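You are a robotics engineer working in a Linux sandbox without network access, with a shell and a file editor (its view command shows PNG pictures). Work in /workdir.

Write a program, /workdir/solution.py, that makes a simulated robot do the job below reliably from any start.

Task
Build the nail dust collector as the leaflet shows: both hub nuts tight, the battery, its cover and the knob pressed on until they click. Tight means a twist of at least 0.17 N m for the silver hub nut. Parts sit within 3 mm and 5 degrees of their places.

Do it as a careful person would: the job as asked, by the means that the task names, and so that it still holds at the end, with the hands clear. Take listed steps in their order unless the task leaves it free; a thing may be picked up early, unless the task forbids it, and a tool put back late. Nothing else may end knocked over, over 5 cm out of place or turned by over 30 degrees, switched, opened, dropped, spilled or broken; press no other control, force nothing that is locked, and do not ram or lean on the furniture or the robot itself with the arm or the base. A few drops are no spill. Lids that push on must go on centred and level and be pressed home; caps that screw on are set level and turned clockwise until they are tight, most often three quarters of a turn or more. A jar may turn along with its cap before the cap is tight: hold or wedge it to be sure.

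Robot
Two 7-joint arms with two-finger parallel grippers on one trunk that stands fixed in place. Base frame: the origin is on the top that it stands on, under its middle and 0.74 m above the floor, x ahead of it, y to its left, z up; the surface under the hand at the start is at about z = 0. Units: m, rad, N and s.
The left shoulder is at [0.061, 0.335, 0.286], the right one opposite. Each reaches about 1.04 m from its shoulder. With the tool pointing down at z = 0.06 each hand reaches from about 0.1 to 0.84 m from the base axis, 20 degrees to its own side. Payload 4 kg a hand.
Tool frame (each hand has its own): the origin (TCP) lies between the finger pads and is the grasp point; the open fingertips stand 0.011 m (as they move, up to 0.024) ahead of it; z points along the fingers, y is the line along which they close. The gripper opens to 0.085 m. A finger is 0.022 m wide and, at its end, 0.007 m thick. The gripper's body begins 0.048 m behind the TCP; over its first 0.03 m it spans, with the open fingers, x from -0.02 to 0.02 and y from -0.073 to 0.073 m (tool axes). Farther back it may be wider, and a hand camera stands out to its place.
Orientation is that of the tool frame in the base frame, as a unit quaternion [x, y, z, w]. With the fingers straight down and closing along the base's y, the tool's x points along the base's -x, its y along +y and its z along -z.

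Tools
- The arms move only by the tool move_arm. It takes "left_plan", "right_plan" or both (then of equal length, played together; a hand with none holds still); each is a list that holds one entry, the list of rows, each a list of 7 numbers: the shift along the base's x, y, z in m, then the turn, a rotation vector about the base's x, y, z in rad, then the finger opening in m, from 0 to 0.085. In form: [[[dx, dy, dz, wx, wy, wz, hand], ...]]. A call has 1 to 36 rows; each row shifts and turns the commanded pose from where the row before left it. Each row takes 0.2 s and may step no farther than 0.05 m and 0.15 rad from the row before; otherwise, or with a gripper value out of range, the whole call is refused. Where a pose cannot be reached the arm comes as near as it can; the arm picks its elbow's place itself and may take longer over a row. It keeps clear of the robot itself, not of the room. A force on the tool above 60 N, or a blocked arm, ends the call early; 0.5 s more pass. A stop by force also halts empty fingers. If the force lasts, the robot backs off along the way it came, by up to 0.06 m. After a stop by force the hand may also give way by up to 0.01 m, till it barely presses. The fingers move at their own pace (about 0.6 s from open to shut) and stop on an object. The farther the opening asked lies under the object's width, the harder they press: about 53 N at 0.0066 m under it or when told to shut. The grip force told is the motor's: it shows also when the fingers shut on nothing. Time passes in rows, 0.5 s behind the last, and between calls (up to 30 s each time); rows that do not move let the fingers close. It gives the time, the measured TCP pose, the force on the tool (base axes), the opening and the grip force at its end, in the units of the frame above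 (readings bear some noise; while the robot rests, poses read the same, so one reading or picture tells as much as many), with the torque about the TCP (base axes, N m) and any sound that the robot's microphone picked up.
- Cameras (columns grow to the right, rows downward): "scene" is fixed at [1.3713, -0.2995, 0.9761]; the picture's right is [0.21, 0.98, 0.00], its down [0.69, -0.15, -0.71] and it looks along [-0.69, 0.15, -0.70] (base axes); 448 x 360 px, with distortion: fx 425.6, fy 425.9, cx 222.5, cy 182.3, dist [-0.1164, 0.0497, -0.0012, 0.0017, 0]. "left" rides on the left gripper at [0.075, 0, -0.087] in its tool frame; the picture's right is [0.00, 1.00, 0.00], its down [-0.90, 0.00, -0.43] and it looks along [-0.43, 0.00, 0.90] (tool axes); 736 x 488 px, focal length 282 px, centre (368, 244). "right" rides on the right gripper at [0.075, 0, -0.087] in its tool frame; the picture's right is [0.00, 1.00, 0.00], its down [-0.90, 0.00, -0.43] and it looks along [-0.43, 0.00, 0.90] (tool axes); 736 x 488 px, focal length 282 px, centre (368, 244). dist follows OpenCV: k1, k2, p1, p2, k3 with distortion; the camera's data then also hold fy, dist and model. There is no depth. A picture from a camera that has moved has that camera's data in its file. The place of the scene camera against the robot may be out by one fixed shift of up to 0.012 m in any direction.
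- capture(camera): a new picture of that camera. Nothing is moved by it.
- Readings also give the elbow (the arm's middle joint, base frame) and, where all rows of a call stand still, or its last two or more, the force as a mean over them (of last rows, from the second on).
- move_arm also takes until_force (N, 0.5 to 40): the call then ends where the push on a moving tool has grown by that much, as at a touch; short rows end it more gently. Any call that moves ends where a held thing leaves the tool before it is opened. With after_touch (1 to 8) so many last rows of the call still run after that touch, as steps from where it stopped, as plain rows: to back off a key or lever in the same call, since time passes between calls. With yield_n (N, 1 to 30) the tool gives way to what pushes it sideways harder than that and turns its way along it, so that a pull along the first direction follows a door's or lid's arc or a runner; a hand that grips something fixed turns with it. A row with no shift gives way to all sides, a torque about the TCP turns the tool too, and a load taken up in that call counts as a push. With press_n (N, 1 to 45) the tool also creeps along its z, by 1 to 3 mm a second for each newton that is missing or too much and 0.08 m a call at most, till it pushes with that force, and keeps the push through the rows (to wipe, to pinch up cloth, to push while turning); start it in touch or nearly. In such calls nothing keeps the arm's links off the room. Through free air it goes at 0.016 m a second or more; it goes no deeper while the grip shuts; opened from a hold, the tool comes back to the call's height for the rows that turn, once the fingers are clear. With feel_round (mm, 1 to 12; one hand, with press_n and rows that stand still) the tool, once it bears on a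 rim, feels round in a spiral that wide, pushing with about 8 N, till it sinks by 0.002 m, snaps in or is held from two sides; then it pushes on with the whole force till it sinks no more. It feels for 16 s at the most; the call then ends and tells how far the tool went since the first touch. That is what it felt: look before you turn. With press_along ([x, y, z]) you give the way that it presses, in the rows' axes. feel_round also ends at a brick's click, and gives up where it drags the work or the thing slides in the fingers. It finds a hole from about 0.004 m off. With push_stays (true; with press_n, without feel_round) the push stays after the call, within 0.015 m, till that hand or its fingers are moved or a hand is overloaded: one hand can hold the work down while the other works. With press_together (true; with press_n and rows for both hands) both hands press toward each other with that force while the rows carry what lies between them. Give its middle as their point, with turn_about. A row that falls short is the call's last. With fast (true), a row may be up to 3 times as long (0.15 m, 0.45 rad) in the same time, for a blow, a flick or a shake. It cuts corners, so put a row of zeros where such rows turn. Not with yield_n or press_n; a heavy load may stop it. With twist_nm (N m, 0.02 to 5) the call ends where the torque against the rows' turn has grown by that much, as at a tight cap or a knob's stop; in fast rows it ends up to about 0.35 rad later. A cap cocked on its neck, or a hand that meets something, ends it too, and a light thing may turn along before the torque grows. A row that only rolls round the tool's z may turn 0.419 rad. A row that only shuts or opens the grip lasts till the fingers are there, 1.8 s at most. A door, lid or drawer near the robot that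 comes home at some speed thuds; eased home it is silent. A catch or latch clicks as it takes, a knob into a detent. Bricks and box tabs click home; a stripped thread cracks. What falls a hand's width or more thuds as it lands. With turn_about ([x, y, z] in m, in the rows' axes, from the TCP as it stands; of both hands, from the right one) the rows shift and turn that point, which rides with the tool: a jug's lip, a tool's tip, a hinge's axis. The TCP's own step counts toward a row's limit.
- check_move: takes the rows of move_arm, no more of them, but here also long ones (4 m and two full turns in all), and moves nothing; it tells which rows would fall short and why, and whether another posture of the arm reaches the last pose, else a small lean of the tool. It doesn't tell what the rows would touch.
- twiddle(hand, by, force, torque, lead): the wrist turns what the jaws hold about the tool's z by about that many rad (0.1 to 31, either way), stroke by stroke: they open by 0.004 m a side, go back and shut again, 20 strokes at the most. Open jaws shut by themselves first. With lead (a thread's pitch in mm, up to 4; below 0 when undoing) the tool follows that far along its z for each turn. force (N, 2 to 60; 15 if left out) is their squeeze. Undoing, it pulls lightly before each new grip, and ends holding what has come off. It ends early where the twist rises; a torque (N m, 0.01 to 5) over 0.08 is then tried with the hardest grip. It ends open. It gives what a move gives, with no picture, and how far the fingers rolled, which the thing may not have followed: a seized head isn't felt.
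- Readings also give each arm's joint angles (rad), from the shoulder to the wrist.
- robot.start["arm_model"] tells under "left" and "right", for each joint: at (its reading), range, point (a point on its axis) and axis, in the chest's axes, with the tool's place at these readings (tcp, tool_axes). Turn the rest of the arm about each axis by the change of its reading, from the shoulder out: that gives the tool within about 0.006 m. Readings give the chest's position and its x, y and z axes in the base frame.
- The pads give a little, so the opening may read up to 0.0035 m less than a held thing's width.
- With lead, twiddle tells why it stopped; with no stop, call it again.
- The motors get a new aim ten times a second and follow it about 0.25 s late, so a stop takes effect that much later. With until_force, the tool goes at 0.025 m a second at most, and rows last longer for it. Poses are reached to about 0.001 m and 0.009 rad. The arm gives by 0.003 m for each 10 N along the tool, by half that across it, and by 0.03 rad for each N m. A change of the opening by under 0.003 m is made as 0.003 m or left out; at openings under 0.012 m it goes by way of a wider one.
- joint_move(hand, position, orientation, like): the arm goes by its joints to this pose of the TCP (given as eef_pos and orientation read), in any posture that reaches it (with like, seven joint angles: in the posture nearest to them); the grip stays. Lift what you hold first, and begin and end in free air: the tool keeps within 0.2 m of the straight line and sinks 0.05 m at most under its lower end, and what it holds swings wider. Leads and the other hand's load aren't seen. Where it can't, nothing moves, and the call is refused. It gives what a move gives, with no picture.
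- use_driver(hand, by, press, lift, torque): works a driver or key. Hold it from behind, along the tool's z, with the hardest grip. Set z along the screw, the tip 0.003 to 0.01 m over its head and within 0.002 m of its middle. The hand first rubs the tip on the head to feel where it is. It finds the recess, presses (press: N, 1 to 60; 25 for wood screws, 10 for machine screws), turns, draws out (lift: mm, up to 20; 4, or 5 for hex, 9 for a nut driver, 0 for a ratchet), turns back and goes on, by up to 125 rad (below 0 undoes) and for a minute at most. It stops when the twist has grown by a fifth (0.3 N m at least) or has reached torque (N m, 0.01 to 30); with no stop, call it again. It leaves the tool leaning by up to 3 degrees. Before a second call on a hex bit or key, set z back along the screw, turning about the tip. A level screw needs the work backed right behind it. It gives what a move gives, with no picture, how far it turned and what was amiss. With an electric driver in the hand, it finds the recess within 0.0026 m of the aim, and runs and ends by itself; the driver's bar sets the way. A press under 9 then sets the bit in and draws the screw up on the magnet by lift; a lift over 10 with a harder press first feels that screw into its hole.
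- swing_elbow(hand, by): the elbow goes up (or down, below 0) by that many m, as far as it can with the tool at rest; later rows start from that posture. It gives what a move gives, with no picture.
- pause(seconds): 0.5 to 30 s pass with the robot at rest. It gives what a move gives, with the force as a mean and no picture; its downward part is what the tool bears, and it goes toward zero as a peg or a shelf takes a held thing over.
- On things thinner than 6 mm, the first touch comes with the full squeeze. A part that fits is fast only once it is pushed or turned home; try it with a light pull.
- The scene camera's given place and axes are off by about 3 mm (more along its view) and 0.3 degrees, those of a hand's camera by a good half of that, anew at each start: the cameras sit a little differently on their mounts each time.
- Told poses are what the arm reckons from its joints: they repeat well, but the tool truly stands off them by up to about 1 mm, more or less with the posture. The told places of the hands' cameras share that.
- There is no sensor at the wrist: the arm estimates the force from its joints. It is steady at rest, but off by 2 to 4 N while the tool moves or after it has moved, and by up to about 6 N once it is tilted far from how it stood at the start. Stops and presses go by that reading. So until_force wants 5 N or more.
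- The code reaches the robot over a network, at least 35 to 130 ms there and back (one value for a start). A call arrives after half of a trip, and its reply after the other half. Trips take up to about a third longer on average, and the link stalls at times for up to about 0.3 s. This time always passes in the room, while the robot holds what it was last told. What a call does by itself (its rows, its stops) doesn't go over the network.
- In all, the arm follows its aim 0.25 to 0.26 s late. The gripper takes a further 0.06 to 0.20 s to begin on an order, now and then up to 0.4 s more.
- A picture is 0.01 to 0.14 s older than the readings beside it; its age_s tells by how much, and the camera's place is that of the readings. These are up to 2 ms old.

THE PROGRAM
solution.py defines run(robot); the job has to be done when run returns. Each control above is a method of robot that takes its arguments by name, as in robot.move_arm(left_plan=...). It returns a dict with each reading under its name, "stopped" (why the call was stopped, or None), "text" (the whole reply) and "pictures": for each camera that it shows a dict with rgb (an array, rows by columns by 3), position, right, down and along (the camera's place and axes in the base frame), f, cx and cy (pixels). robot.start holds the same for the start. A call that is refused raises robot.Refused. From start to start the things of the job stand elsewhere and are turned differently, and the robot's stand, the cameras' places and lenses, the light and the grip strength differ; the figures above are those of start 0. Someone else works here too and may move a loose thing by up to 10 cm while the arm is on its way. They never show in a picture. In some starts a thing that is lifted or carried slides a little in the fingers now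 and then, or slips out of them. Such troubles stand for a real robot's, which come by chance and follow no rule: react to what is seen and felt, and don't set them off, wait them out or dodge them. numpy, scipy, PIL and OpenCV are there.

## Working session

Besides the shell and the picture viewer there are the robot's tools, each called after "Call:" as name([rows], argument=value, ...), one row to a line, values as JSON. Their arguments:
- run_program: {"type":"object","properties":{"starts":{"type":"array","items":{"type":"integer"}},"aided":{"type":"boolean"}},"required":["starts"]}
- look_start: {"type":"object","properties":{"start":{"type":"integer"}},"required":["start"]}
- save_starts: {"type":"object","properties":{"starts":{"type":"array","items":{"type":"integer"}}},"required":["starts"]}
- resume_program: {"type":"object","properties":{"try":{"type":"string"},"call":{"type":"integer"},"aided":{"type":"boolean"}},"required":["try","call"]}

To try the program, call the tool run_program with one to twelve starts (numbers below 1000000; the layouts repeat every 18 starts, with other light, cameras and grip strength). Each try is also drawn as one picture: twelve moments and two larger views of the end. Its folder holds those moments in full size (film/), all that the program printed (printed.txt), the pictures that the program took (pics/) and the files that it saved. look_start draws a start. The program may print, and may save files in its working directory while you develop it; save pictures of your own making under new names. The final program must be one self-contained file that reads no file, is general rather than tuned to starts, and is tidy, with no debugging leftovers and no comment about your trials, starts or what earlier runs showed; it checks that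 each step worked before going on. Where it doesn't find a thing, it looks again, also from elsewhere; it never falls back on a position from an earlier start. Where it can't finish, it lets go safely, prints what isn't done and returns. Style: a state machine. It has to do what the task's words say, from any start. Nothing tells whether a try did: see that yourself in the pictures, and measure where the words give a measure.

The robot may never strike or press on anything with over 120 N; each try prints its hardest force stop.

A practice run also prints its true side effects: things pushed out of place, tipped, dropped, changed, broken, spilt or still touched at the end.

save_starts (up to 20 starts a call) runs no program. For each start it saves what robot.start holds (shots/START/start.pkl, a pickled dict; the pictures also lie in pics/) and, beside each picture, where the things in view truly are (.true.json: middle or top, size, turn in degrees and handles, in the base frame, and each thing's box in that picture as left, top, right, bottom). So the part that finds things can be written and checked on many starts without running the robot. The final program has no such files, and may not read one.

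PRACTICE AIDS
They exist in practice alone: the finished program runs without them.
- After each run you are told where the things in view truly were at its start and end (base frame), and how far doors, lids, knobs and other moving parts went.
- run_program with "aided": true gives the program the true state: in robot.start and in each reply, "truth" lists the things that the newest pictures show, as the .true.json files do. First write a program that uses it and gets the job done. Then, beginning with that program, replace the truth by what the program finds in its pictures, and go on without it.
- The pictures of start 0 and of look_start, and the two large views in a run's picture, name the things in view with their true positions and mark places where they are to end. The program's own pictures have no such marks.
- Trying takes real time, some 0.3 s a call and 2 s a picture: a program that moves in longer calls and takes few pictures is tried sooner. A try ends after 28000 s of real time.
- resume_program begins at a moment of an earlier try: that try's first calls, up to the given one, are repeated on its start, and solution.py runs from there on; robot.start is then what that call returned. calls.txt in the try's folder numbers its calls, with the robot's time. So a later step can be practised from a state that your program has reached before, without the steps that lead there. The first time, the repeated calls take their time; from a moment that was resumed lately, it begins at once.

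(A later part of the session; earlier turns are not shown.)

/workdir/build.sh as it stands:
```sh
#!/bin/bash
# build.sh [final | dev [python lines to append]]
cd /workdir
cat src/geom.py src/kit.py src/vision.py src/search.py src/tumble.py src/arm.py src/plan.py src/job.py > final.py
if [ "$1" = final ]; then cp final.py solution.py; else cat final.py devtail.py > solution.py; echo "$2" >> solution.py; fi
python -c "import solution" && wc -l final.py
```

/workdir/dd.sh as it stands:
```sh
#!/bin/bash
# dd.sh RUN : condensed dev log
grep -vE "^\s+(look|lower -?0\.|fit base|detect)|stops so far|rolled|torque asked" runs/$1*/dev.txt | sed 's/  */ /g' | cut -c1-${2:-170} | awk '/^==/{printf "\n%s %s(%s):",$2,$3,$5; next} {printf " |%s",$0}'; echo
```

```bash
cd /workdir; ./dd.sh 027 130 | cut -c1-520
```

```text
 |resumed /workdir/runs/026_start30/s0361.pkl 0.15489999999999995
5 pick(361): | lower 26.1 [-0.7 2.2 0.6] [56.47 10.62]
5 approach(366): | fit hub nut 0.19 [-2.52 -0.05 0. -0. 0. ] | rate hub nut 0.08
5 survey(371): | pin hub nut 3 0.06 [562.38 -85.45 34. -0. 0. ] [563.83 -84.57 34. -0.12 0. ] | tumbled hub nut 5 0.39 [315.46 36.27 33.07 -6.21 87.08] middle [311.09 40.37 33.38] 7 s | pin hub nut 3 0.08 [ 580.87 -103.41 34. -0. 0. ] [ 582.63 -108.93 26.88 0.45 13.29] | pin hub nut 3 0.81 [575.94 -90.85 34. 0. 0. ] [572.38 -94.28 20.81 -0.19 3.2 ]
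5 approach(438): | plan hub nut [572.38 -94.28 20.81 -0.19 3.2 ] 38.4 ('slant', 23, 'lean', 24, 'tip', 18) 17 s | fit hub nut 0.95 [-0.43 0. -0. -0. 0. ] | rate hub nut 0.95
5 pick(442):
5 approach(448): | plan hub nut [571.96 -94.28 20.8 -0.19 3.2 ] 39.4 ('slant', 16, 'lean', 16, 'tip', 18) 16 s | fit hub nut 0.37 [-2.39 -2.31 -0. -0. 0. ] | rate hub nut 0.33
5 survey(453): | pin hub nut 3 0.81 [576.39 -88.32 34. -0. 0. ] [576.41 -92.2 20.98 0.15 1.26]
5 approach(469): | fit hub nut 0.84 [ 0.26 0.32 -0. 0. 0. ] | rate hub nut 0.84
5 pick(473): | fit hub nut 0.66 [-0.88 0.72 -0. -0. 0. ] | fit hub nut 0.61 [-0.06 -0.05 -0.05 0. 0.27]
5 carry(479):
5 align(480): | held 0.74 slid [-1.61 0.13 1.6 ] [-0.01 2.05 -0. ]
5 insert(482): | lower -6.6 [-0.7 2.5 -0.6] [-0.3 -0.1]
5 approach(491): | plan hub nut [364.44 57.43 20. 155.96 180. ] 33.3 ('slant', 28, 'lean', 152, 'tip', 105) 4 s
5 salvage(491): | fit hub nut 0.78 [ 0.99 -0.58 -0.05 0. 0.48] | plan hub nut [365.43 58.01 20.04 -17.73 179.52] 31.7 ('slant', 44, 'lean', 136, 'tip', 105) 3 s | lower -1.0 [ 1. 3.5 -2.6] [-0.19 0.18]
5 set_down(511):
5 approach(515): | plan hub nut [364.43 57.43 22.59 -45.19 105. ] 26.1 ('slant', 33, 'lean', 72, 'tip', 35) 5 s
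5 salvage(515): | fit hub nut 0.64 [-2.33 -4.66 -3.98 0. 15.42] | plan hub nut [363.89 63.36 19.86 -45.77 89.59] 24.6 ('slant', 26, 'lean', 64, 'tip', 35) 5 s
5 set_down(545):
5 survey(549): | pin hub nut 3 0.9 [366.5 59.92 8. 0. 0. ] [366.39 60.19 8. 0. 0. ]
5 approach(570): | fit hub nut 0.92 [-0.3 -0.21 0. -0. 0. ] | rate hub nut 0.92
5 pick(575): | fit hub nut 0.91 [ 0.26 0.02 -0. 0. 0. ] | fit hub nut 0.92 [ 0.05 0.05 -0.07 0. 0.61]
5 carry(582):
5 align(583): | held 0.9 slid [-0.05 0.01 0.07] [-0. 0.32 -0. ]
5 insert(585):
5 inspect(589): | fit hub nut 0.83 [-0.31 0.16 0. -0. 0. ] | rate hub nut 0.83 | fit hub nut 0.64 [-1.16 -0.44 0. 0. 0. ] | rate hub nut 0.65
5 screw(592):
5 screw(596):
5 screw(600):
5 screw(604):
5 tick_off(615): |step 6: hub nut fitted
6 approach(615):
```

```bash
cd /workdir; ./build.sh dev "RESUME='/workdir/runs/016_start*/s[0-9]*.pkl'; MORE=2"
```

```text
1601 final.py
```

Call:
resume_program(try="016_start25", call=141, aided=true)

```text
start 25: the program ran to its end; ended at 350 s after 74 calls; force stops 0; side effects: none; picture: runs/028_start25/film.png
truly, at the start (base frame, m): dust collector base middle [0.487, -0.115, 0.029], turned 136.0 degrees; fan motor middle [0.477, 0.141, 0.037], turned 142.0 degrees; fan impeller middle [0.418, 0.059, 0.018], turned 136.0 degrees; pleated dust filter middle [0.335, -0.028, 0.021], turned 136.0 degrees; fan motor middle [0.421, 0.178, 0.037], turned 39.0 degrees; fan impeller middle [0.288, 0.163, 0.016], turned -42.0 degrees; pleated dust filter middle [0.257, 0.047, 0.021], turned 136.0 degrees; fan shroud middle [0.614, -0.306, 0.046], turned 136.0 degrees; steel grille middle [0.762, -0.149, 0.018], turned 136.0 degrees; wrist rest middle [0.689, -0.225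, 0.048], turned 136.0 degrees; silver hub nut middle [0.632, -0.065, 0.014], turned 136.0 degrees; silver hub nut middle [0.589, -0.023, 0.014], turned 136.0 degrees; orange battery pack middle [0.66, -0.015, 0.02], turned 136.0 degrees; battery cover middle [0.577, 0.065, 0.015], turned 136.0 degrees; speed knob middle [0.552, 0.01, 0.016], turned -18.0 degrees; dust collector leaflet middle [0.278, -0.29, 0.133], turned 137.0 degrees
truly, at the end (base frame, m): dust collector base middle [0.487, -0.115, 0.029], turned 136.0 degrees; fan motor middle [0.516, -0.149, 0.049], turned 136.0 degrees; fan impeller middle [0.516, -0.149, 0.056], turned 154.0 degrees; pleated dust filter middle [0.335, -0.028, 0.021], turned 136.0 degrees; fan motor middle [0.452, -0.087, 0.049], turned 46.0 degrees; fan impeller middle [0.452, -0.087, 0.056], turned -42.0 degrees; pleated dust filter middle [0.257, 0.047, 0.021], turned 136.0 degrees; fan shroud middle [0.614, -0.306, 0.046], turned 136.0 degrees; steel grille middle [0.762, -0.149, 0.018], turned 136.0 degrees; wrist rest middle [0.689, -0.225, 0.048], turned 136.0 degrees; silver hub nut middle [0.632, -0.065, 0.014], turned 136.0 degrees; silver hub nut middle [0.589, -0.023, 0.014], turned 136.0 degrees; orange battery pack middle [0.66, -0.015, 0.02], turned 136.0 degrees; battery cover middle [0.577, 0.065, 0.015], turned 136.0 degrees; speed knob middle [0.552, 0.01, 0.016], turned -18.0 degrees; dust collector board middle [0.53, -0.07, 0.004], turned 136.0 degrees
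the impeller slipped out
done 4 real 131
```

Call:
resume_program(try="016_start35", call=223, aided=true)

```text
start 35: the program ran to its end; ended at 759 s after 144 calls; force stops 0; side effects: none; picture: runs/029_start35/film.png
truly, at the start (base frame, m): dust collector base middle [0.57, 0.118, 0.029], turned 180.0 degrees; fan motor middle [0.385, 0.295, 0.037], turned -174.0 degrees; fan impeller middle [0.4, 0.195, 0.018], turned 180.0 degrees; pleated dust filter middle [0.4, 0.075, 0.021], turned 180.0 degrees; fan motor middle [0.305, 0.295, 0.037], turned 171.0 degrees; fan impeller middle [0.242, 0.176, 0.018], turned -84.0 degrees; pleated dust filter middle [0.292, 0.075, 0.021], turned 180.0 degrees; fan shroud middle [0.794, 0.068, 0.046], turned 180.0 degrees; steel grille middle [0.792, 0.284, 0.018], turned 180.0 degrees; wrist rest middle [0.792, 0.179, 0.048], turned 180.0 degrees; silver hub nut middle [0.64, 0.255, 0.014], turned 180.0 degrees; silver hub nut middle [0.58, 0.255, 0.014], turned 180.0 degrees; orange battery pack middle [0.625, 0.31, 0.02], turned 180.0 degrees; battery cover middle [0.51, 0.31, 0.015], turned 180.0 degrees; speed knob middle [0.505, 0.253, 0.016], turned 180.0 degrees; dust collector leaflet middle [0.525, -0.155, 0.133], turned 171.0 degrees
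truly, at the end (base frame, m): dust collector base middle [0.57, 0.118, 0.029], turned 180.0 degrees; fan motor middle [0.615, 0.113, 0.049], turned -179.0 degrees; fan impeller middle [0.615, 0.113, 0.056], turned 179.0 degrees; pleated dust filter middle [0.4, 0.075, 0.021], turned 180.0 degrees; fan motor middle [0.525, 0.113, 0.049], turned 180.0 degrees; fan impeller middle [0.526, 0.113, 0.056], turned -85.0 degrees; pleated dust filter middle [0.292, 0.075, 0.021], turned 180.0 degrees; fan shroud middle [0.794, 0.068, 0.046], turned 180.0 degrees; steel grille middle [0.792, 0.284, 0.018], turned 180.0 degrees; wrist rest middle [0.792, 0.179, 0.048], turned 180.0 degrees; silver hub nut middle [0.64, 0.255, 0.014], turned 180.0 degrees; silver hub nut middle [0.615, 0.113, 0.072], turned 168.0 degrees; orange battery pack middle [0.625, 0.31, 0.02], turned 180.0 degrees; battery cover middle [0.51, 0.31, 0.015], turned 180.0 degrees; speed knob middle [0.505, 0.253, 0.016], turned 180.0 degrees; dust collector board middle [0.57, 0.18, 0.004], turned 180.0 degrees
the impeller slipped out
done 5 real 663
```

Call:
resume_program(try="016_start31", call=572, aided=true)

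```text
start 31: the program ran to its end; ended at 1426 s after 109 calls; force stops 0; side effects: none; picture: runs/030_start31/film.png
truly, at the start (base frame, m): dust collector base middle [0.575, 0.118, 0.029], turned -178.0 degrees; fan motor middle [0.383, 0.287, 0.037], turned -172.0 degrees; fan impeller middle [0.402, 0.188, 0.018], turned -178.0 degrees; pleated dust filter middle [0.407, 0.068, 0.021], turned -178.0 degrees; fan motor middle [0.278, 0.274, 0.037], turned -46.0 degrees; fan impeller middle [0.25, 0.195, 0.018], turned 178.0 degrees; pleated dust filter middle [0.299, 0.064, 0.021], turned -178.0 degrees; fan shroud middle [0.801, 0.076, 0.046], turned -178.0 degrees; steel grille middle [0.791, 0.292, 0.018], turned -178.0 degrees; wrist rest middle [0.795, 0.187, 0.048], turned -178.0 degrees; silver hub nut middle [0.64, 0.257, 0.014], turned -178.0 degrees; silver hub nut middle [0.58, 0.255, 0.014], turned -178.0 degrees; orange battery pack middle [0.623, 0.312, 0.02], turned -178.0 degrees; battery cover middle [0.508, 0.307, 0.015], turned -178.0 degrees; speed knob middle [0.505, 0.25, 0.016], turned -178.0 degrees; dust collector leaflet middle [0.555, -0.168, 0.133], turned -171.0 degrees
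truly, at the end (base frame, m): dust collector base middle [0.576, 0.118, 0.029], turned -178.0 degrees; pleated dust filter middle [0.621, 0.114, 0.095], turned -178.0 degrees; fan impeller middle [0.532, 0.111, 0.056], turned 178.0 degrees; pleated dust filter middle [0.299, 0.064, 0.021], turned -178.0 degrees; fan shroud middle [0.576, 0.112, 0.072], turned -178.0 degrees; steel grille middle [0.791, 0.292, 0.018], turned -178.0 degrees; wrist rest middle [0.795, 0.187, 0.048], turned -178.0 degrees; silver hub nut middle [0.532, 0.111, 0.072], turned 170.0 degrees; battery cover middle [0.613, 0.191, 0.041], turned -178.0 degrees; speed knob middle [0.513, 0.187, 0.042], turned -171.0 degrees; dust collector board middle [0.573, 0.18, 0.004], turned -178.0 degrees; dust collector leaflet middle [0.555, -0.168, 0.133], turned -171.0 degrees
the shroud slipped out
done 11 real 197
```

Call:
resume_program(try="016_start37", call=655, aided=true)

```text
start 37: the program ran to its end; ended at 1765 s after 288 calls; force stops 0; side effects: none; picture: runs/031_start37/film.png
truly, at the start (base frame, m): dust collector base middle [0.512, -0.12, 0.029], turned 2.0 degrees; fan motor middle [0.703, -0.291, 0.037], turned 8.0 degrees; fan impeller middle [0.684, -0.192, 0.018], turned 2.0 degrees; pleated dust filter middle [0.68, -0.072, 0.021], turned 2.0 degrees; fan motor middle [0.82, -0.272, 0.037], turned 62.0 degrees; fan impeller middle [0.808, -0.191, 0.018], turned 152.0 degrees; pleated dust filter middle [0.788, -0.068, 0.021], turned 2.0 degrees; fan shroud middle [0.286, -0.078, 0.046], turned 2.0 degrees; steel grille middle [0.295, -0.293, 0.018], turned 2.0 degrees; wrist rest middle [0.292, -0.188, 0.048], turned 2.0 degrees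; silver hub nut middle [0.446, -0.259, 0.014], turned 2.0 degrees; silver hub nut middle [0.506, -0.258, 0.014], turned 2.0 degrees; orange battery pack middle [0.463, -0.314, 0.02], turned 2.0 degrees; battery cover middle [0.578, -0.31, 0.015], turned 2.0 degrees; speed knob middle [0.581, -0.253, 0.016], turned 2.0 degrees; dust collector leaflet middle [0.552, 0.155, 0.133], turned 2.0 degrees
truly, at the end (base frame, m): dust collector base middle [0.512, -0.12, 0.029], turned 2.0 degrees; fan motor middle [0.468, -0.116, 0.049], turned 3.0 degrees; fan impeller middle [0.468, -0.116, 0.056], turned 4.0 degrees; pleated dust filter middle [0.469, -0.115, 0.095], turned 2.0 degrees; fan motor middle [0.556, -0.113, 0.049], turned 93.0 degrees; fan impeller middle [0.557, -0.114, 0.056], turned 152.0 degrees; pleated dust filter middle [0.558, -0.113, 0.095], turned 2.0 degrees; fan shroud middle [0.512, -0.115, 0.072], turned 2.0 degrees; steel grille middle [0.512, -0.114, 0.113], turned 2.0 degrees; wrist rest middle [0.509, -0.044, 0.074], turned 2.0 degrees; silver hub nut middle [0.556, -0.113, 0.072], turned -17.0 degrees; silver hub nut middle [0.468, -0.116, 0.072], turned -19.0 degrees; orange battery pack middle [0.475, -0.193, 0.032], turned 2.0 degrees; battery cover middle [0.475, -0.193, 0.041], turned 2.0 degrees; speed knob middle [0.575, -0.19, 0.042], turned -42.0 degrees; dust collector leaflet middle [0.552, 0.155, 0.133], turned 2.0 degrees
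the wrist rest slipped out
the dust collector is built
done 14 real 586
```

```bash
cd /workdir; for r in 028 029 030 031; do echo "#### $r"; ./dd.sh $r 130 | grep -vE "^[0-9]+ (screw|carry|tick_off)" | cut -c1-420; done
```

```text
#### 028
 |resumed /workdir/runs/016_start25/s0141.pkl 0.0007999999999999813
2 recover(141): |the impeller slipped out
2 inspect(142): | fit impeller 0.28 [-0.07 -0. 0. 0. 0. ] | rate impeller 0.14 | fit impeller 0.18 [ 0.02 -0.12 0. 0. 0. ] | rate impeller 0.09 | fit impeller 0.25 [-0.09 -0.22 -0. 0. 0. ] | rate impeller 0.13
2 survey(151): | tumbled impeller 5 0.84 [ 489.75 -120.9 41.25 1.1 12.1 ] middle [ 488.29 -119.47 50.79] 3 s
2 approach(172): | fit impeller 0.88 [ 0.22 -0.18 0. -0. 0. ] | rate impeller 0.88
2 pick(175): | fit impeller 0.75 [-0.36 0.1 0. 0. 0. ] | fit impeller 0.7 [ 0.01 -0.01 0.11 0. 0.29]
2 align(181): | held 0.68 slid [ 0.13 -0.01 -0.06] [0. 0.04 0. ]
2 insert(183):
2 inspect(187): | fit impeller 0.86 [ 0.4 -0.16 -0. -0. 0. ] | rate impeller 0.87
3 approach(191): | fit impeller 0.82 [-0.11 -0.54 0. 0. 0. ] | rate impeller 0.82
3 pick(195): | fit impeller 0.77 [-0.66 -0.01 0. -0. 0. ] | fit impeller 0.78 [-0.15 0.15 0.25 0. 0.32]
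3 align(203): | held 0.81 slid [-0.04 -0.01 0.1 ] [-0.01 -0.25 -0. ]
3 insert(205):
3 inspect(211): | fit impeller 0.86 [ 0.36 0.58 -0. 0. 0. ] | rate impeller 0.87
4 approach(215):
#### 029
 |resumed /workdir/runs/016_start35/s0223.pkl 0.0006999999999999368
3 recover(223): |the impeller slipped out
3 inspect(224): | fit impeller 0.23 [ 0.14 0.04 -0. 0. 0. ] | rate impeller 0.13 | fit impeller 0.25 [-0.14 0.06 0. 0. 0. ] | rate impeller 0.14 | fit impeller 0.18 [-0.05 0.15 0. -0. 0. ] | rate impeller 0.11
3 survey(233): | tumbled impeller 5 0.47 [506.44 121.01 58.18 3.16 44.34] middle [500.41 124.18 65.15] 4 s
3 approach(254): | plan impeller [506.44 121.01 58.18 3.16 44.34] 22.9 ('slant', 24, 'lean', 20, 'tip', 0) 1 s
3 salvage(254): | fit impeller 0.74 [-0.07 0.16 -0.17 0. 0.7 ] | plan impeller [506.51 121.1 57.96 3.16 43.64] 22.8 ('slant', 24, 'lean', 20, 'tip', 0) 1 s
3 set_down(272):
3 survey(276): | pin impeller 3 0.83 [413.12 186.93 8. -0. 0. ] [412.97 187.19 8. -0. 0. ]
3 approach(297): | fit impeller 0.83 [ 0.31 -0.18 -0. -0. 0. ] | rate impeller 0.83
3 pick(302): | fit impeller 0.79 [ 0.09 0.59 0. -0. 0. ] | fit impeller 0.79 [ 0.06 -0.03 0.07 -0. 0.11]
3 align(308): | held 0.83 slid [ 0.2 0.04 -0.13] [-0.01 -0.1 0. ]
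3 insert(310):
3 inspect(317): | fit impeller 0.93 [-0.13 -0.06 -0. -0. 0. ] | rate impeller 0.93
4 approach(321): | fit hub nut 0.92 [-0.23 0.07 -0. 0. 0. ] | rate hub nut 0.92
4 pick(325): | fit hub nut 0.92 [ 0.09 -0.37 0. -0. 0. ] | fit hub nut 0.94 [-0.01 0.02 0.12 -0. 0.52]
4 align(331): | held 0.95 slid [ 0.08 0.01 -0.05] [ 0. 0.61 -0. ]
4 insert(333):
4 inspect(340): | fit hub nut 0.92 [-0.48 -0.16 0. -0. 0. ] | rate hub nut 0.92 | fit hub nut 0.68 [-1.37 0.24 0. -0. 0. ] | rate hub nut 0.68
5 approach(367):
#### 030
 |resumed /workdir/runs/016_start31/s0572.pkl 0.0005000000000000282
9 recover(572): |the shroud slipped out
9 survey(573): | pin shroud 3 0.17 [763.78 118.15 34. 2.67 0. ] [765.7 116.33 8. 2.17 0. ] | pin shroud 3 0.04 [824.9 114.05 8. 1.78 0. ] [818.93 118.28 8. 1.36 0. ] | pin shroud 3 0.03 [814.64 124.94 34. 3.11 0. ] [813.37 124.64 0. 3.28 0. ] | pin shroud 3 0.17 [774.52 112.86 -0. -0.21 0. ] [776.79 116.91 8. 1.87 0. ] | tumbled shroud 5 0.84 [717.74 115.69 32.12 1.73 15.21] middle [727.44 116.04 67.82] 12 s
9 approach(630): | fit shroud 0.87 [ 0.02 -0.14 0. -0.05 0. ] | rate shroud 0.87
9 pick(634): | fit shroud 0.86 [-0.11 0.45 0. 0.02 0. ] | fit shroud 0.86 [-0.03 0.02 0.07 -0.01 0.01]
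9 align(641): | held 0.77 slid [0.02 0.03 0.52] [ 0.04 0.04 -0.02] | lower -1.1 [ 0.3 3.7 -0.8] [0.61 0.4 ]
9 align(645): | held 0.86 slid [0.05 0.01 0.01] [ 0.03 -0.05 0.01]
9 insert(647):
9 inspect(654): | fit shroud 0.83 [ 0.42 -0.08 0. 0.07 0. ] | rate shroud 0.83
10 approach(657): | fit filter 0.91 [ 0.57 -0.68 0. 0.1 0. ] | rate filter 0.91
10 pick(661): | fit filter 0.9 [0.71 0.53 0. 0.23 0. ] | fit filter 0.95 [-0. -0.09 0.52 -0. 0.17]
10 align(669): | held 0.95 slid [ 0.02 -0.03 -0.07] [ 0.01 -0.01 -0.02]
10 insert(671):
10 inspect(678): | fit filter 0.94 [ 0.22 0.16 -0. -0.08 0. ] | rate filter 0.94
11 approach(681):
#### 031
 |resumed /workdir/runs/016_start37/s0655.pkl 0.0009999999999999037
13 recover(655): |the wrist rest slipped out
13 inspect(656): | fit wrist rest 0.65 [-0.14 -0.2 0. -0.02 0. ] | rate wrist rest 0.65 | fit wrist rest 0.39 [-0.06 -0.26 0. -0.34 0. ] | rate wrist rest 0.39 | fit wrist rest 0.65 [-0.09 -0.67 0. 0.05 0. ] | rate wrist rest 0.65 | fit wrist rest 0.47 [-0.1 -0.62 -0. 0.07 0. ] | rate wrist rest 0.46 | fit wrist rest 0.69 [ 0.06 0.65 0. -0.01 0. ] | rate wrist rest 0.69 | fit wrist rest 0.39 [ 0.11 -0.36 -0. -0.17 0.
13 press(665): | lower 16.4 [-0.4 0.2 1.7] [-0.31 0.22] | lower 16.0 [ 0.8 -1. -0.3] [-0.31 0.42]
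13 inspect(680): | fit wrist rest 0.67 [-0.23 -0.28 0. 0.07 0. ] | rate wrist rest 0.67 | fit wrist rest 0.34 [ 0.11 -0.19 -0. -0.81 0. ] | rate wrist rest 0.34 | fit wrist rest 0.65 [-0.01 -0.74 0. 0.09 0. ] | rate wrist rest 0.65 | fit wrist rest 0.47 [-0.01 -0.67 0. 0.14 0. ] | rate wrist rest 0.47 | fit wrist rest 0.7 [-0.14 0.56 0. 0.06 0. ] | rate wrist rest 0.7 | fit wrist rest 0.39 [ 0.09 -0.46 -0. -0.12 0. ]
13 press(689): | lower 16.2 [-1.3 0.1 1.9] [-0.47 0.56] | lower 16.3 [0.1 0.3 1.1] [-0.07 1.26]
13 inspect(703): | fit wrist rest 0.65 [-0.14 -0.62 0. -0.01 0. ] | rate wrist rest 0.65 | fit wrist rest 0.33 [-0.01 0.31 -0. -0.81 0. ] | rate wrist rest 0.32 | fit wrist rest 0.64 [-0.08 -1.08 0. 0.1 0. ] | rate wrist rest 0.64 | fit wrist rest 0.46 [-0.11 -1.05 0. 0.15 0. ] | rate wrist rest 0.46 | fit wrist rest 0.71 [-0.01 0.22 0. -0.04 0. ] | rate wrist rest 0.71 | fit wrist rest 0.33 [ 0.17 -0.29 -0. -0.19 0.
13 press(712): | lower 16.4 [-0.1 0.5 1.2] [0.26 0.8 ] | lower 16.2 [-0.8 -0.8 0.8] [-0.24 0.6 ]
13 survey(727): | pin wrist rest 3 0.64 [519.22 -40.19 34. 1.87 0. ] [510.45 -43.89 48.31 2.34 3.24]
13 approach(742): | fit wrist rest 0.73 [-2.92 0.1 0. -0.39 0. ] | rate wrist rest 0.72
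13 pick(745): | fit wrist rest 0.61 [-0.52 0.51 0. 0.2 0. ] | fit wrist rest 0.71 [ 2.65 -0.12 0.66 -0.18 2.3 ]
13 align(751): | held 0.71 slid [-0.12 0. -0.06] [-0.01 0.46 0. ]
13 align(755): | held 0.7 slid [-0.35 0.01 -0.04] [-0.01 0.17 -0. ]
13 insert(757): | lower 3.6 [ 1.1 -0.1 14.2] [2.1 0.4]
13 align(761): | held 0.72 slid [-2.37 -0.02 -0.02] [-0.03 -1.68 -0.09]
13 align(765): | held 0.7 slid [-0.02 -0.02 -0.1 ] [-0.01 -0.17 -0.02]
13 insert(767): | lower 2.4 [ 3.4 -2.2 15. ] [1.6 0.4]
13 inspect(776): | fit wrist rest 0.65 [-0.19 -0.3 0. -0.09 0. ] | rate wrist rest 0.65 | fit wrist rest 0.38 [-0.02 -0.19 -0. -0.65 0. ] | rate wrist rest 0.38 | fit wrist rest 0.64 [ 0.03 -0.81 0. 0.01 0. ] | rate wrist rest 0.64 | fit wrist rest 0.48 [ 0.06 -0.75 0. 0.07 0. ] | rate wrist rest 0.48 | fit wrist rest 0.69 [-0.11 0.52 0. -0.13 0. ] | rate wrist rest 0.69 | fit wrist rest 0.37 [-0.01 -0.47 -0. 0.01 0.
13 press(785): | lower 16.2 [-0.2 0.4 2.1] [0.43 0.47] | lower 16.1 [-0.3 1.3 0.8] [0.13 0.77]
13 inspect(800): | fit wrist rest 0.66 [-0.17 -0.75 0. -0.11 0. ] | rate wrist rest 0.66 | fit wrist rest 0.32 [-0.04 0.46 -0. -0.76 0. ] | rate wrist rest 0.32 | fit wrist rest 0.66 [-0. -1.24 0. -0.01 0. ] | rate wrist rest 0.66 | fit wrist rest 0.48 [-0.07 -1.2 0. 0.06 0. ] | rate wrist rest 0.48 | fit wrist rest 0.68 [ 0.07 0.02 0. -0.11 0. ] | rate wrist rest 0.68 | fit wrist rest 0.34 [ 0.12 -0.48 -0. -0.17 0. 
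13 press(809): | lower 16.2 [0. 0.7 0.9] [0.45 0.39] | lower 16.2 [-0.2 0.3 0.8] [0.15 0.59]
13 inspect(826): | fit wrist rest 0.63 [-0.25 -1.02 0. -0.06 0. ] | rate wrist rest 0.64 | fit wrist rest 0.43 [ 0.02 0.88 -0. -0.02 0. ] | rate wrist rest 0.43 | fit wrist rest 0.66 [-0.1 -1.39 0. -0.07 0. ] | rate wrist rest 0.66 | fit wrist rest 0.44 [-0.01 -1.45 0. 0. 0. ] | rate wrist rest 0.44 | fit wrist rest 0.7 [-0.17 -0.19 0. -0.17 0. ] | rate wrist rest 0.71 | fit wrist rest 0.41 [ 0.03 0.45 0. -0.01 0. ] 
13 press(835): | lower 16.2 [-1. 0.4 0.6] [0.47 0.79] | lower 16.4 [-0.3 0.1 2.9] [-0.13 0.29]
13 survey(850): | pin wrist rest 3 0.22 [498.92 -23.94 34. 1.73 0. ] [497.96 -25.8 34. 1.64 0. ] | pin wrist rest 3 0.09 [538.07 -22.97 34. 1.33 0. ] [537.6 -24.16 34. 1.95 0. ] | tumbled wrist rest 5 0.58 [497.21 -44.9 50.91 1.87 0.2 ] middle [497.11 -44.81 90.91] 10 s
13 approach(898): | fit wrist rest 0.89 [-0.58 0.15 -0. -0.09 0. ] | rate wrist rest 0.89
13 pick(902): | fit wrist rest 0.79 [ 0.05 0.87 -0. 0.08 0. ] | fit wrist rest 0.9 [-0.49 -0.09 -1.41 -0.08 0.46]
13 align(910): | held 0.89 slid [ 0.01 -0.01 0.52] [-0.02 0.12 -0. ]
13 align(914): | held 0.9 slid [-0. 0. 0.12] [-0.02 0.14 0.01]
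13 insert(916):
13 inspect(923): | fit wrist rest 0.47 [-0.2 0.36 -0. -0.01 0. ] | rate wrist rest 0.47 | fit wrist rest 0.9 [-0.32 -0.26 -0. -0.23 0. ] | rate wrist rest 0.9
13 press(926):
14 withdraw(941): |the dust collector is built
```

```bash
cd /workdir; ls runs | tail -4; ./build.sh dev "RESUME='/workdir/runs/019_start55/s[0-9]*.pkl'; MORE=1"; ls runs/019_start55/s[0-9]*.pkl | head -24 | tr '\n' ' '
```

```text
028_start25
029_start35
030_start31
031_start37
1601 final.py
runs/019_start55/s0000.pkl runs/019_start55/s0006.pkl runs/019_start55/s0020.pkl runs/019_start55/s0038.pkl runs/019_start55/s0042.pkl runs/019_start55/s0050.pkl runs/019_start55/s0052.pkl runs/019_start55/s0054.pkl runs/019_start55/s0058.pkl runs/019_start55/s0062.pkl runs/019_start55/s0066.pkl runs/019_start55/s0072.pkl runs/019_start55/s0074.pkl runs/019_start55/s0078.pkl runs/019_start55/s0080.pkl runs/019_start55/s0087.pkl runs/019_start55/s0089.pkl runs/019_start55/s0096.pkl runs/019_start55/s0106.pkl 
```

Call:
resume_program(try="019_start55", call=72, aided=true)

```text
start 55: the program ran to its end; ended at 162 s after 16 calls; force stops 0; side effects: none; picture: runs/032_start55/film.png
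truly, at the start (base frame, m): dust collector base middle [0.512, -0.12, 0.029], turned 2.0 degrees; fan motor middle [0.703, -0.291, 0.037], turned 8.0 degrees; fan impeller middle [0.684, -0.192, 0.018], turned 2.0 degrees; pleated dust filter middle [0.68, -0.072, 0.021], turned 2.0 degrees; fan motor middle [0.82, -0.272, 0.037], turned 62.0 degrees; fan impeller middle [0.808, -0.191, 0.018], turned 152.0 degrees; pleated dust filter middle [0.788, -0.068, 0.021], turned 2.0 degrees; fan shroud middle [0.286, -0.078, 0.046], turned 2.0 degrees; steel grille middle [0.295, -0.293, 0.018], turned 2.0 degrees; wrist rest middle [0.292, -0.188, 0.048], turned 2.0 degrees; silver hub nut middle [0.446, -0.259, 0.014], turned 2.0 degrees; silver hub nut middle [0.506, -0.258, 0.014], turned 2.0 degrees; orange battery pack middle [0.463, -0.314, 0.02], turned 2.0 degrees; battery cover middle [0.578, -0.31, 0.015], turned 2.0 degrees; speed knob middle [0.581, -0.253, 0.016], turned 2.0 degrees; dust collector leaflet middle [0.552, 0.155, 0.133], turned 2.0 degrees
truly, at the end (base frame, m): dust collector base middle [0.512, -0.12, 0.029], turned 2.0 degrees; fan motor middle [0.468, -0.117, 0.049], turned 2.0 degrees; fan impeller middle [0.684, -0.192, 0.018], turned 2.0 degrees; pleated dust filter middle [0.68, -0.072, 0.021], turned 2.0 degrees; fan motor middle [0.556, -0.114, 0.049], turned 91.0 degrees; fan impeller middle [0.808, -0.191, 0.018], turned 152.0 degrees; pleated dust filter middle [0.788, -0.068, 0.021], turned 2.0 degrees; fan shroud middle [0.286, -0.078, 0.046], turned 2.0 degrees; steel grille middle [0.295, -0.293, 0.018], turned 2.0 degrees; wrist rest middle [0.292, -0.188, 0.048], turned 2.0 degrees; silver hub nut middle [0.446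, -0.259, 0.014], turned 2.0 degrees; silver hub nut middle [0.506, -0.258, 0.014], turned 2.0 degrees; orange battery pack middle [0.463, -0.314, 0.02], turned 2.0 degrees; battery cover middle [0.578, -0.31, 0.015], turned 2.0 degrees; speed knob middle [0.581, -0.253, 0.016], turned 2.0 degrees; dust collector board middle [0.514, -0.182, 0.004], turned 2.0 degrees
done 2 real 46
```

Call:
resume_program(try="019_start55", call=106, aided=true)

```text
start 55: the program ran to its end; ended at 293 s after 60 calls; force stops 0; side effects: none; picture: runs/033_start55/film.png
truly, at the start (base frame, m): dust collector base middle [0.512, -0.12, 0.029], turned 2.0 degrees; fan motor middle [0.703, -0.291, 0.037], turned 8.0 degrees; fan impeller middle [0.684, -0.192, 0.018], turned 2.0 degrees; pleated dust filter middle [0.68, -0.072, 0.021], turned 2.0 degrees; fan motor middle [0.82, -0.272, 0.037], turned 62.0 degrees; fan impeller middle [0.808, -0.191, 0.018], turned 152.0 degrees; pleated dust filter middle [0.788, -0.068, 0.021], turned 2.0 degrees; fan shroud middle [0.286, -0.078, 0.046], turned 2.0 degrees; steel grille middle [0.295, -0.293, 0.018], turned 2.0 degrees; wrist rest middle [0.292, -0.188, 0.048], turned 2.0 degrees; silver hub nut middle [0.446, -0.259, 0.014], turned 2.0 degrees; silver hub nut middle [0.506, -0.258, 0.014], turned 2.0 degrees; orange battery pack middle [0.463, -0.314, 0.02], turned 2.0 degrees; battery cover middle [0.578, -0.31, 0.015], turned 2.0 degrees; speed knob middle [0.581, -0.253, 0.016], turned 2.0 degrees; dust collector leaflet middle [0.552, 0.155, 0.133], turned 2.0 degrees
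truly, at the end (base frame, m): dust collector base middle [0.512, -0.12, 0.029], turned 2.0 degrees; fan motor middle [0.468, -0.117, 0.049], turned 2.0 degrees; fan impeller middle [0.684, -0.192, 0.018], turned 2.0 degrees; pleated dust filter middle [0.681, -0.072, 0.021], turned 2.0 degrees; fan motor middle [0.556, -0.114, 0.049], turned 92.0 degrees; fan impeller middle [0.808, -0.191, 0.018], turned 152.0 degrees; pleated dust filter middle [0.788, -0.068, 0.021], turned 2.0 degrees; fan shroud middle [0.287, -0.078, 0.046], turned 2.0 degrees; steel grille middle [0.296, -0.293, 0.018], turned 2.0 degrees; wrist rest middle [0.292, -0.189, 0.048], turned 2.0 degrees; silver hub nut middle [0.446, -0.259, 0.014], turned 2.0 degrees; silver hub nut middle [0.506, -0.258, 0.014], turned 2.0 degrees; orange battery pack middle [0.463, -0.314, 0.02], turned 2.0 degrees; battery cover middle [0.578, -0.31, 0.015], turned 2.0 degrees; speed knob middle [0.581, -0.253, 0.016], turned 2.0 degrees; dust collector board middle [0.514, -0.182, 0.004], turned 2.0 degrees
done 2 real 101
```

```bash
cd /workdir; for r in 032 033; do echo "#### $r"; ./dd.sh $r 130 | grep -vE "^[0-9]+ (screw|carry|tick_off)" | cut -c1-420; done
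```

```text
#### 032
 |resumed /workdir/runs/019_start55/s0072.pkl 0.0009999999999999593
1 align(73): | held 0.76 slid [ 0.13 0. -0.17] [0. 0.11 0.05]
1 align(77): | held 0.77 slid [ 0.07 -0. -0.11] [-0. -0.03 0.04]
1 insert(79): | lower -2.3 [-1. -0.2 2.5] [-0.2 -0.1]
1 inspect(84): | fit motor 0.82 [-0.36 0. 0. -0.17 0. ] | rate motor 0.82
2 approach(88):
#### 033
 |resumed /workdir/runs/019_start55/s0106.pkl 0.0004999999999999449
1 survey(106): | pin motor 3 -0.11 [682.89 -84.09 34. 1.78 0. ] [681.64 -79.08 28.81 -2.13 11.96] | pin motor 3 0.03 [654.32 -96.26 34. 1.19 0. ] [656.36 -88.95 35.56 1.56 10.03] | pin motor 3 0.64 [ 555.85 -115.78 34. 1.34 0. ] [ 556.57 -114.66 26.81 1.95 9.33]
1 approach(139): | fit motor 0.71 [-0.03 0.13 -0. 0.28 0. ] | rate motor 0.71
1 pick(143): | fit motor 0.64 [-0.24 -0.24 -0. 0.46 0. ] | fit motor 0.71 [-0.18 0.07 -0.42 0.02 0.55]
1 align(149): | held 0.82 slid [ 0.31 0.05 -0.88] [-0.02 2.04 0.04]
1 align(153): | held 0.85 slid [ 0.12 0.06 -0.27] [ 0.03 0.45 -0.02]
1 insert(155):
1 inspect(162): | fit motor 0.81 [-0.23 0.12 0. 0.05 0. ] | rate motor 0.81
2 approach(166):
```

```bash
cd /workdir; cp -r src src_old8; ./build.sh dev; df -h /workdir | tail -1
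```

```text
1601 final.py
/dev/vda        252G   12G   70G  15% /
```

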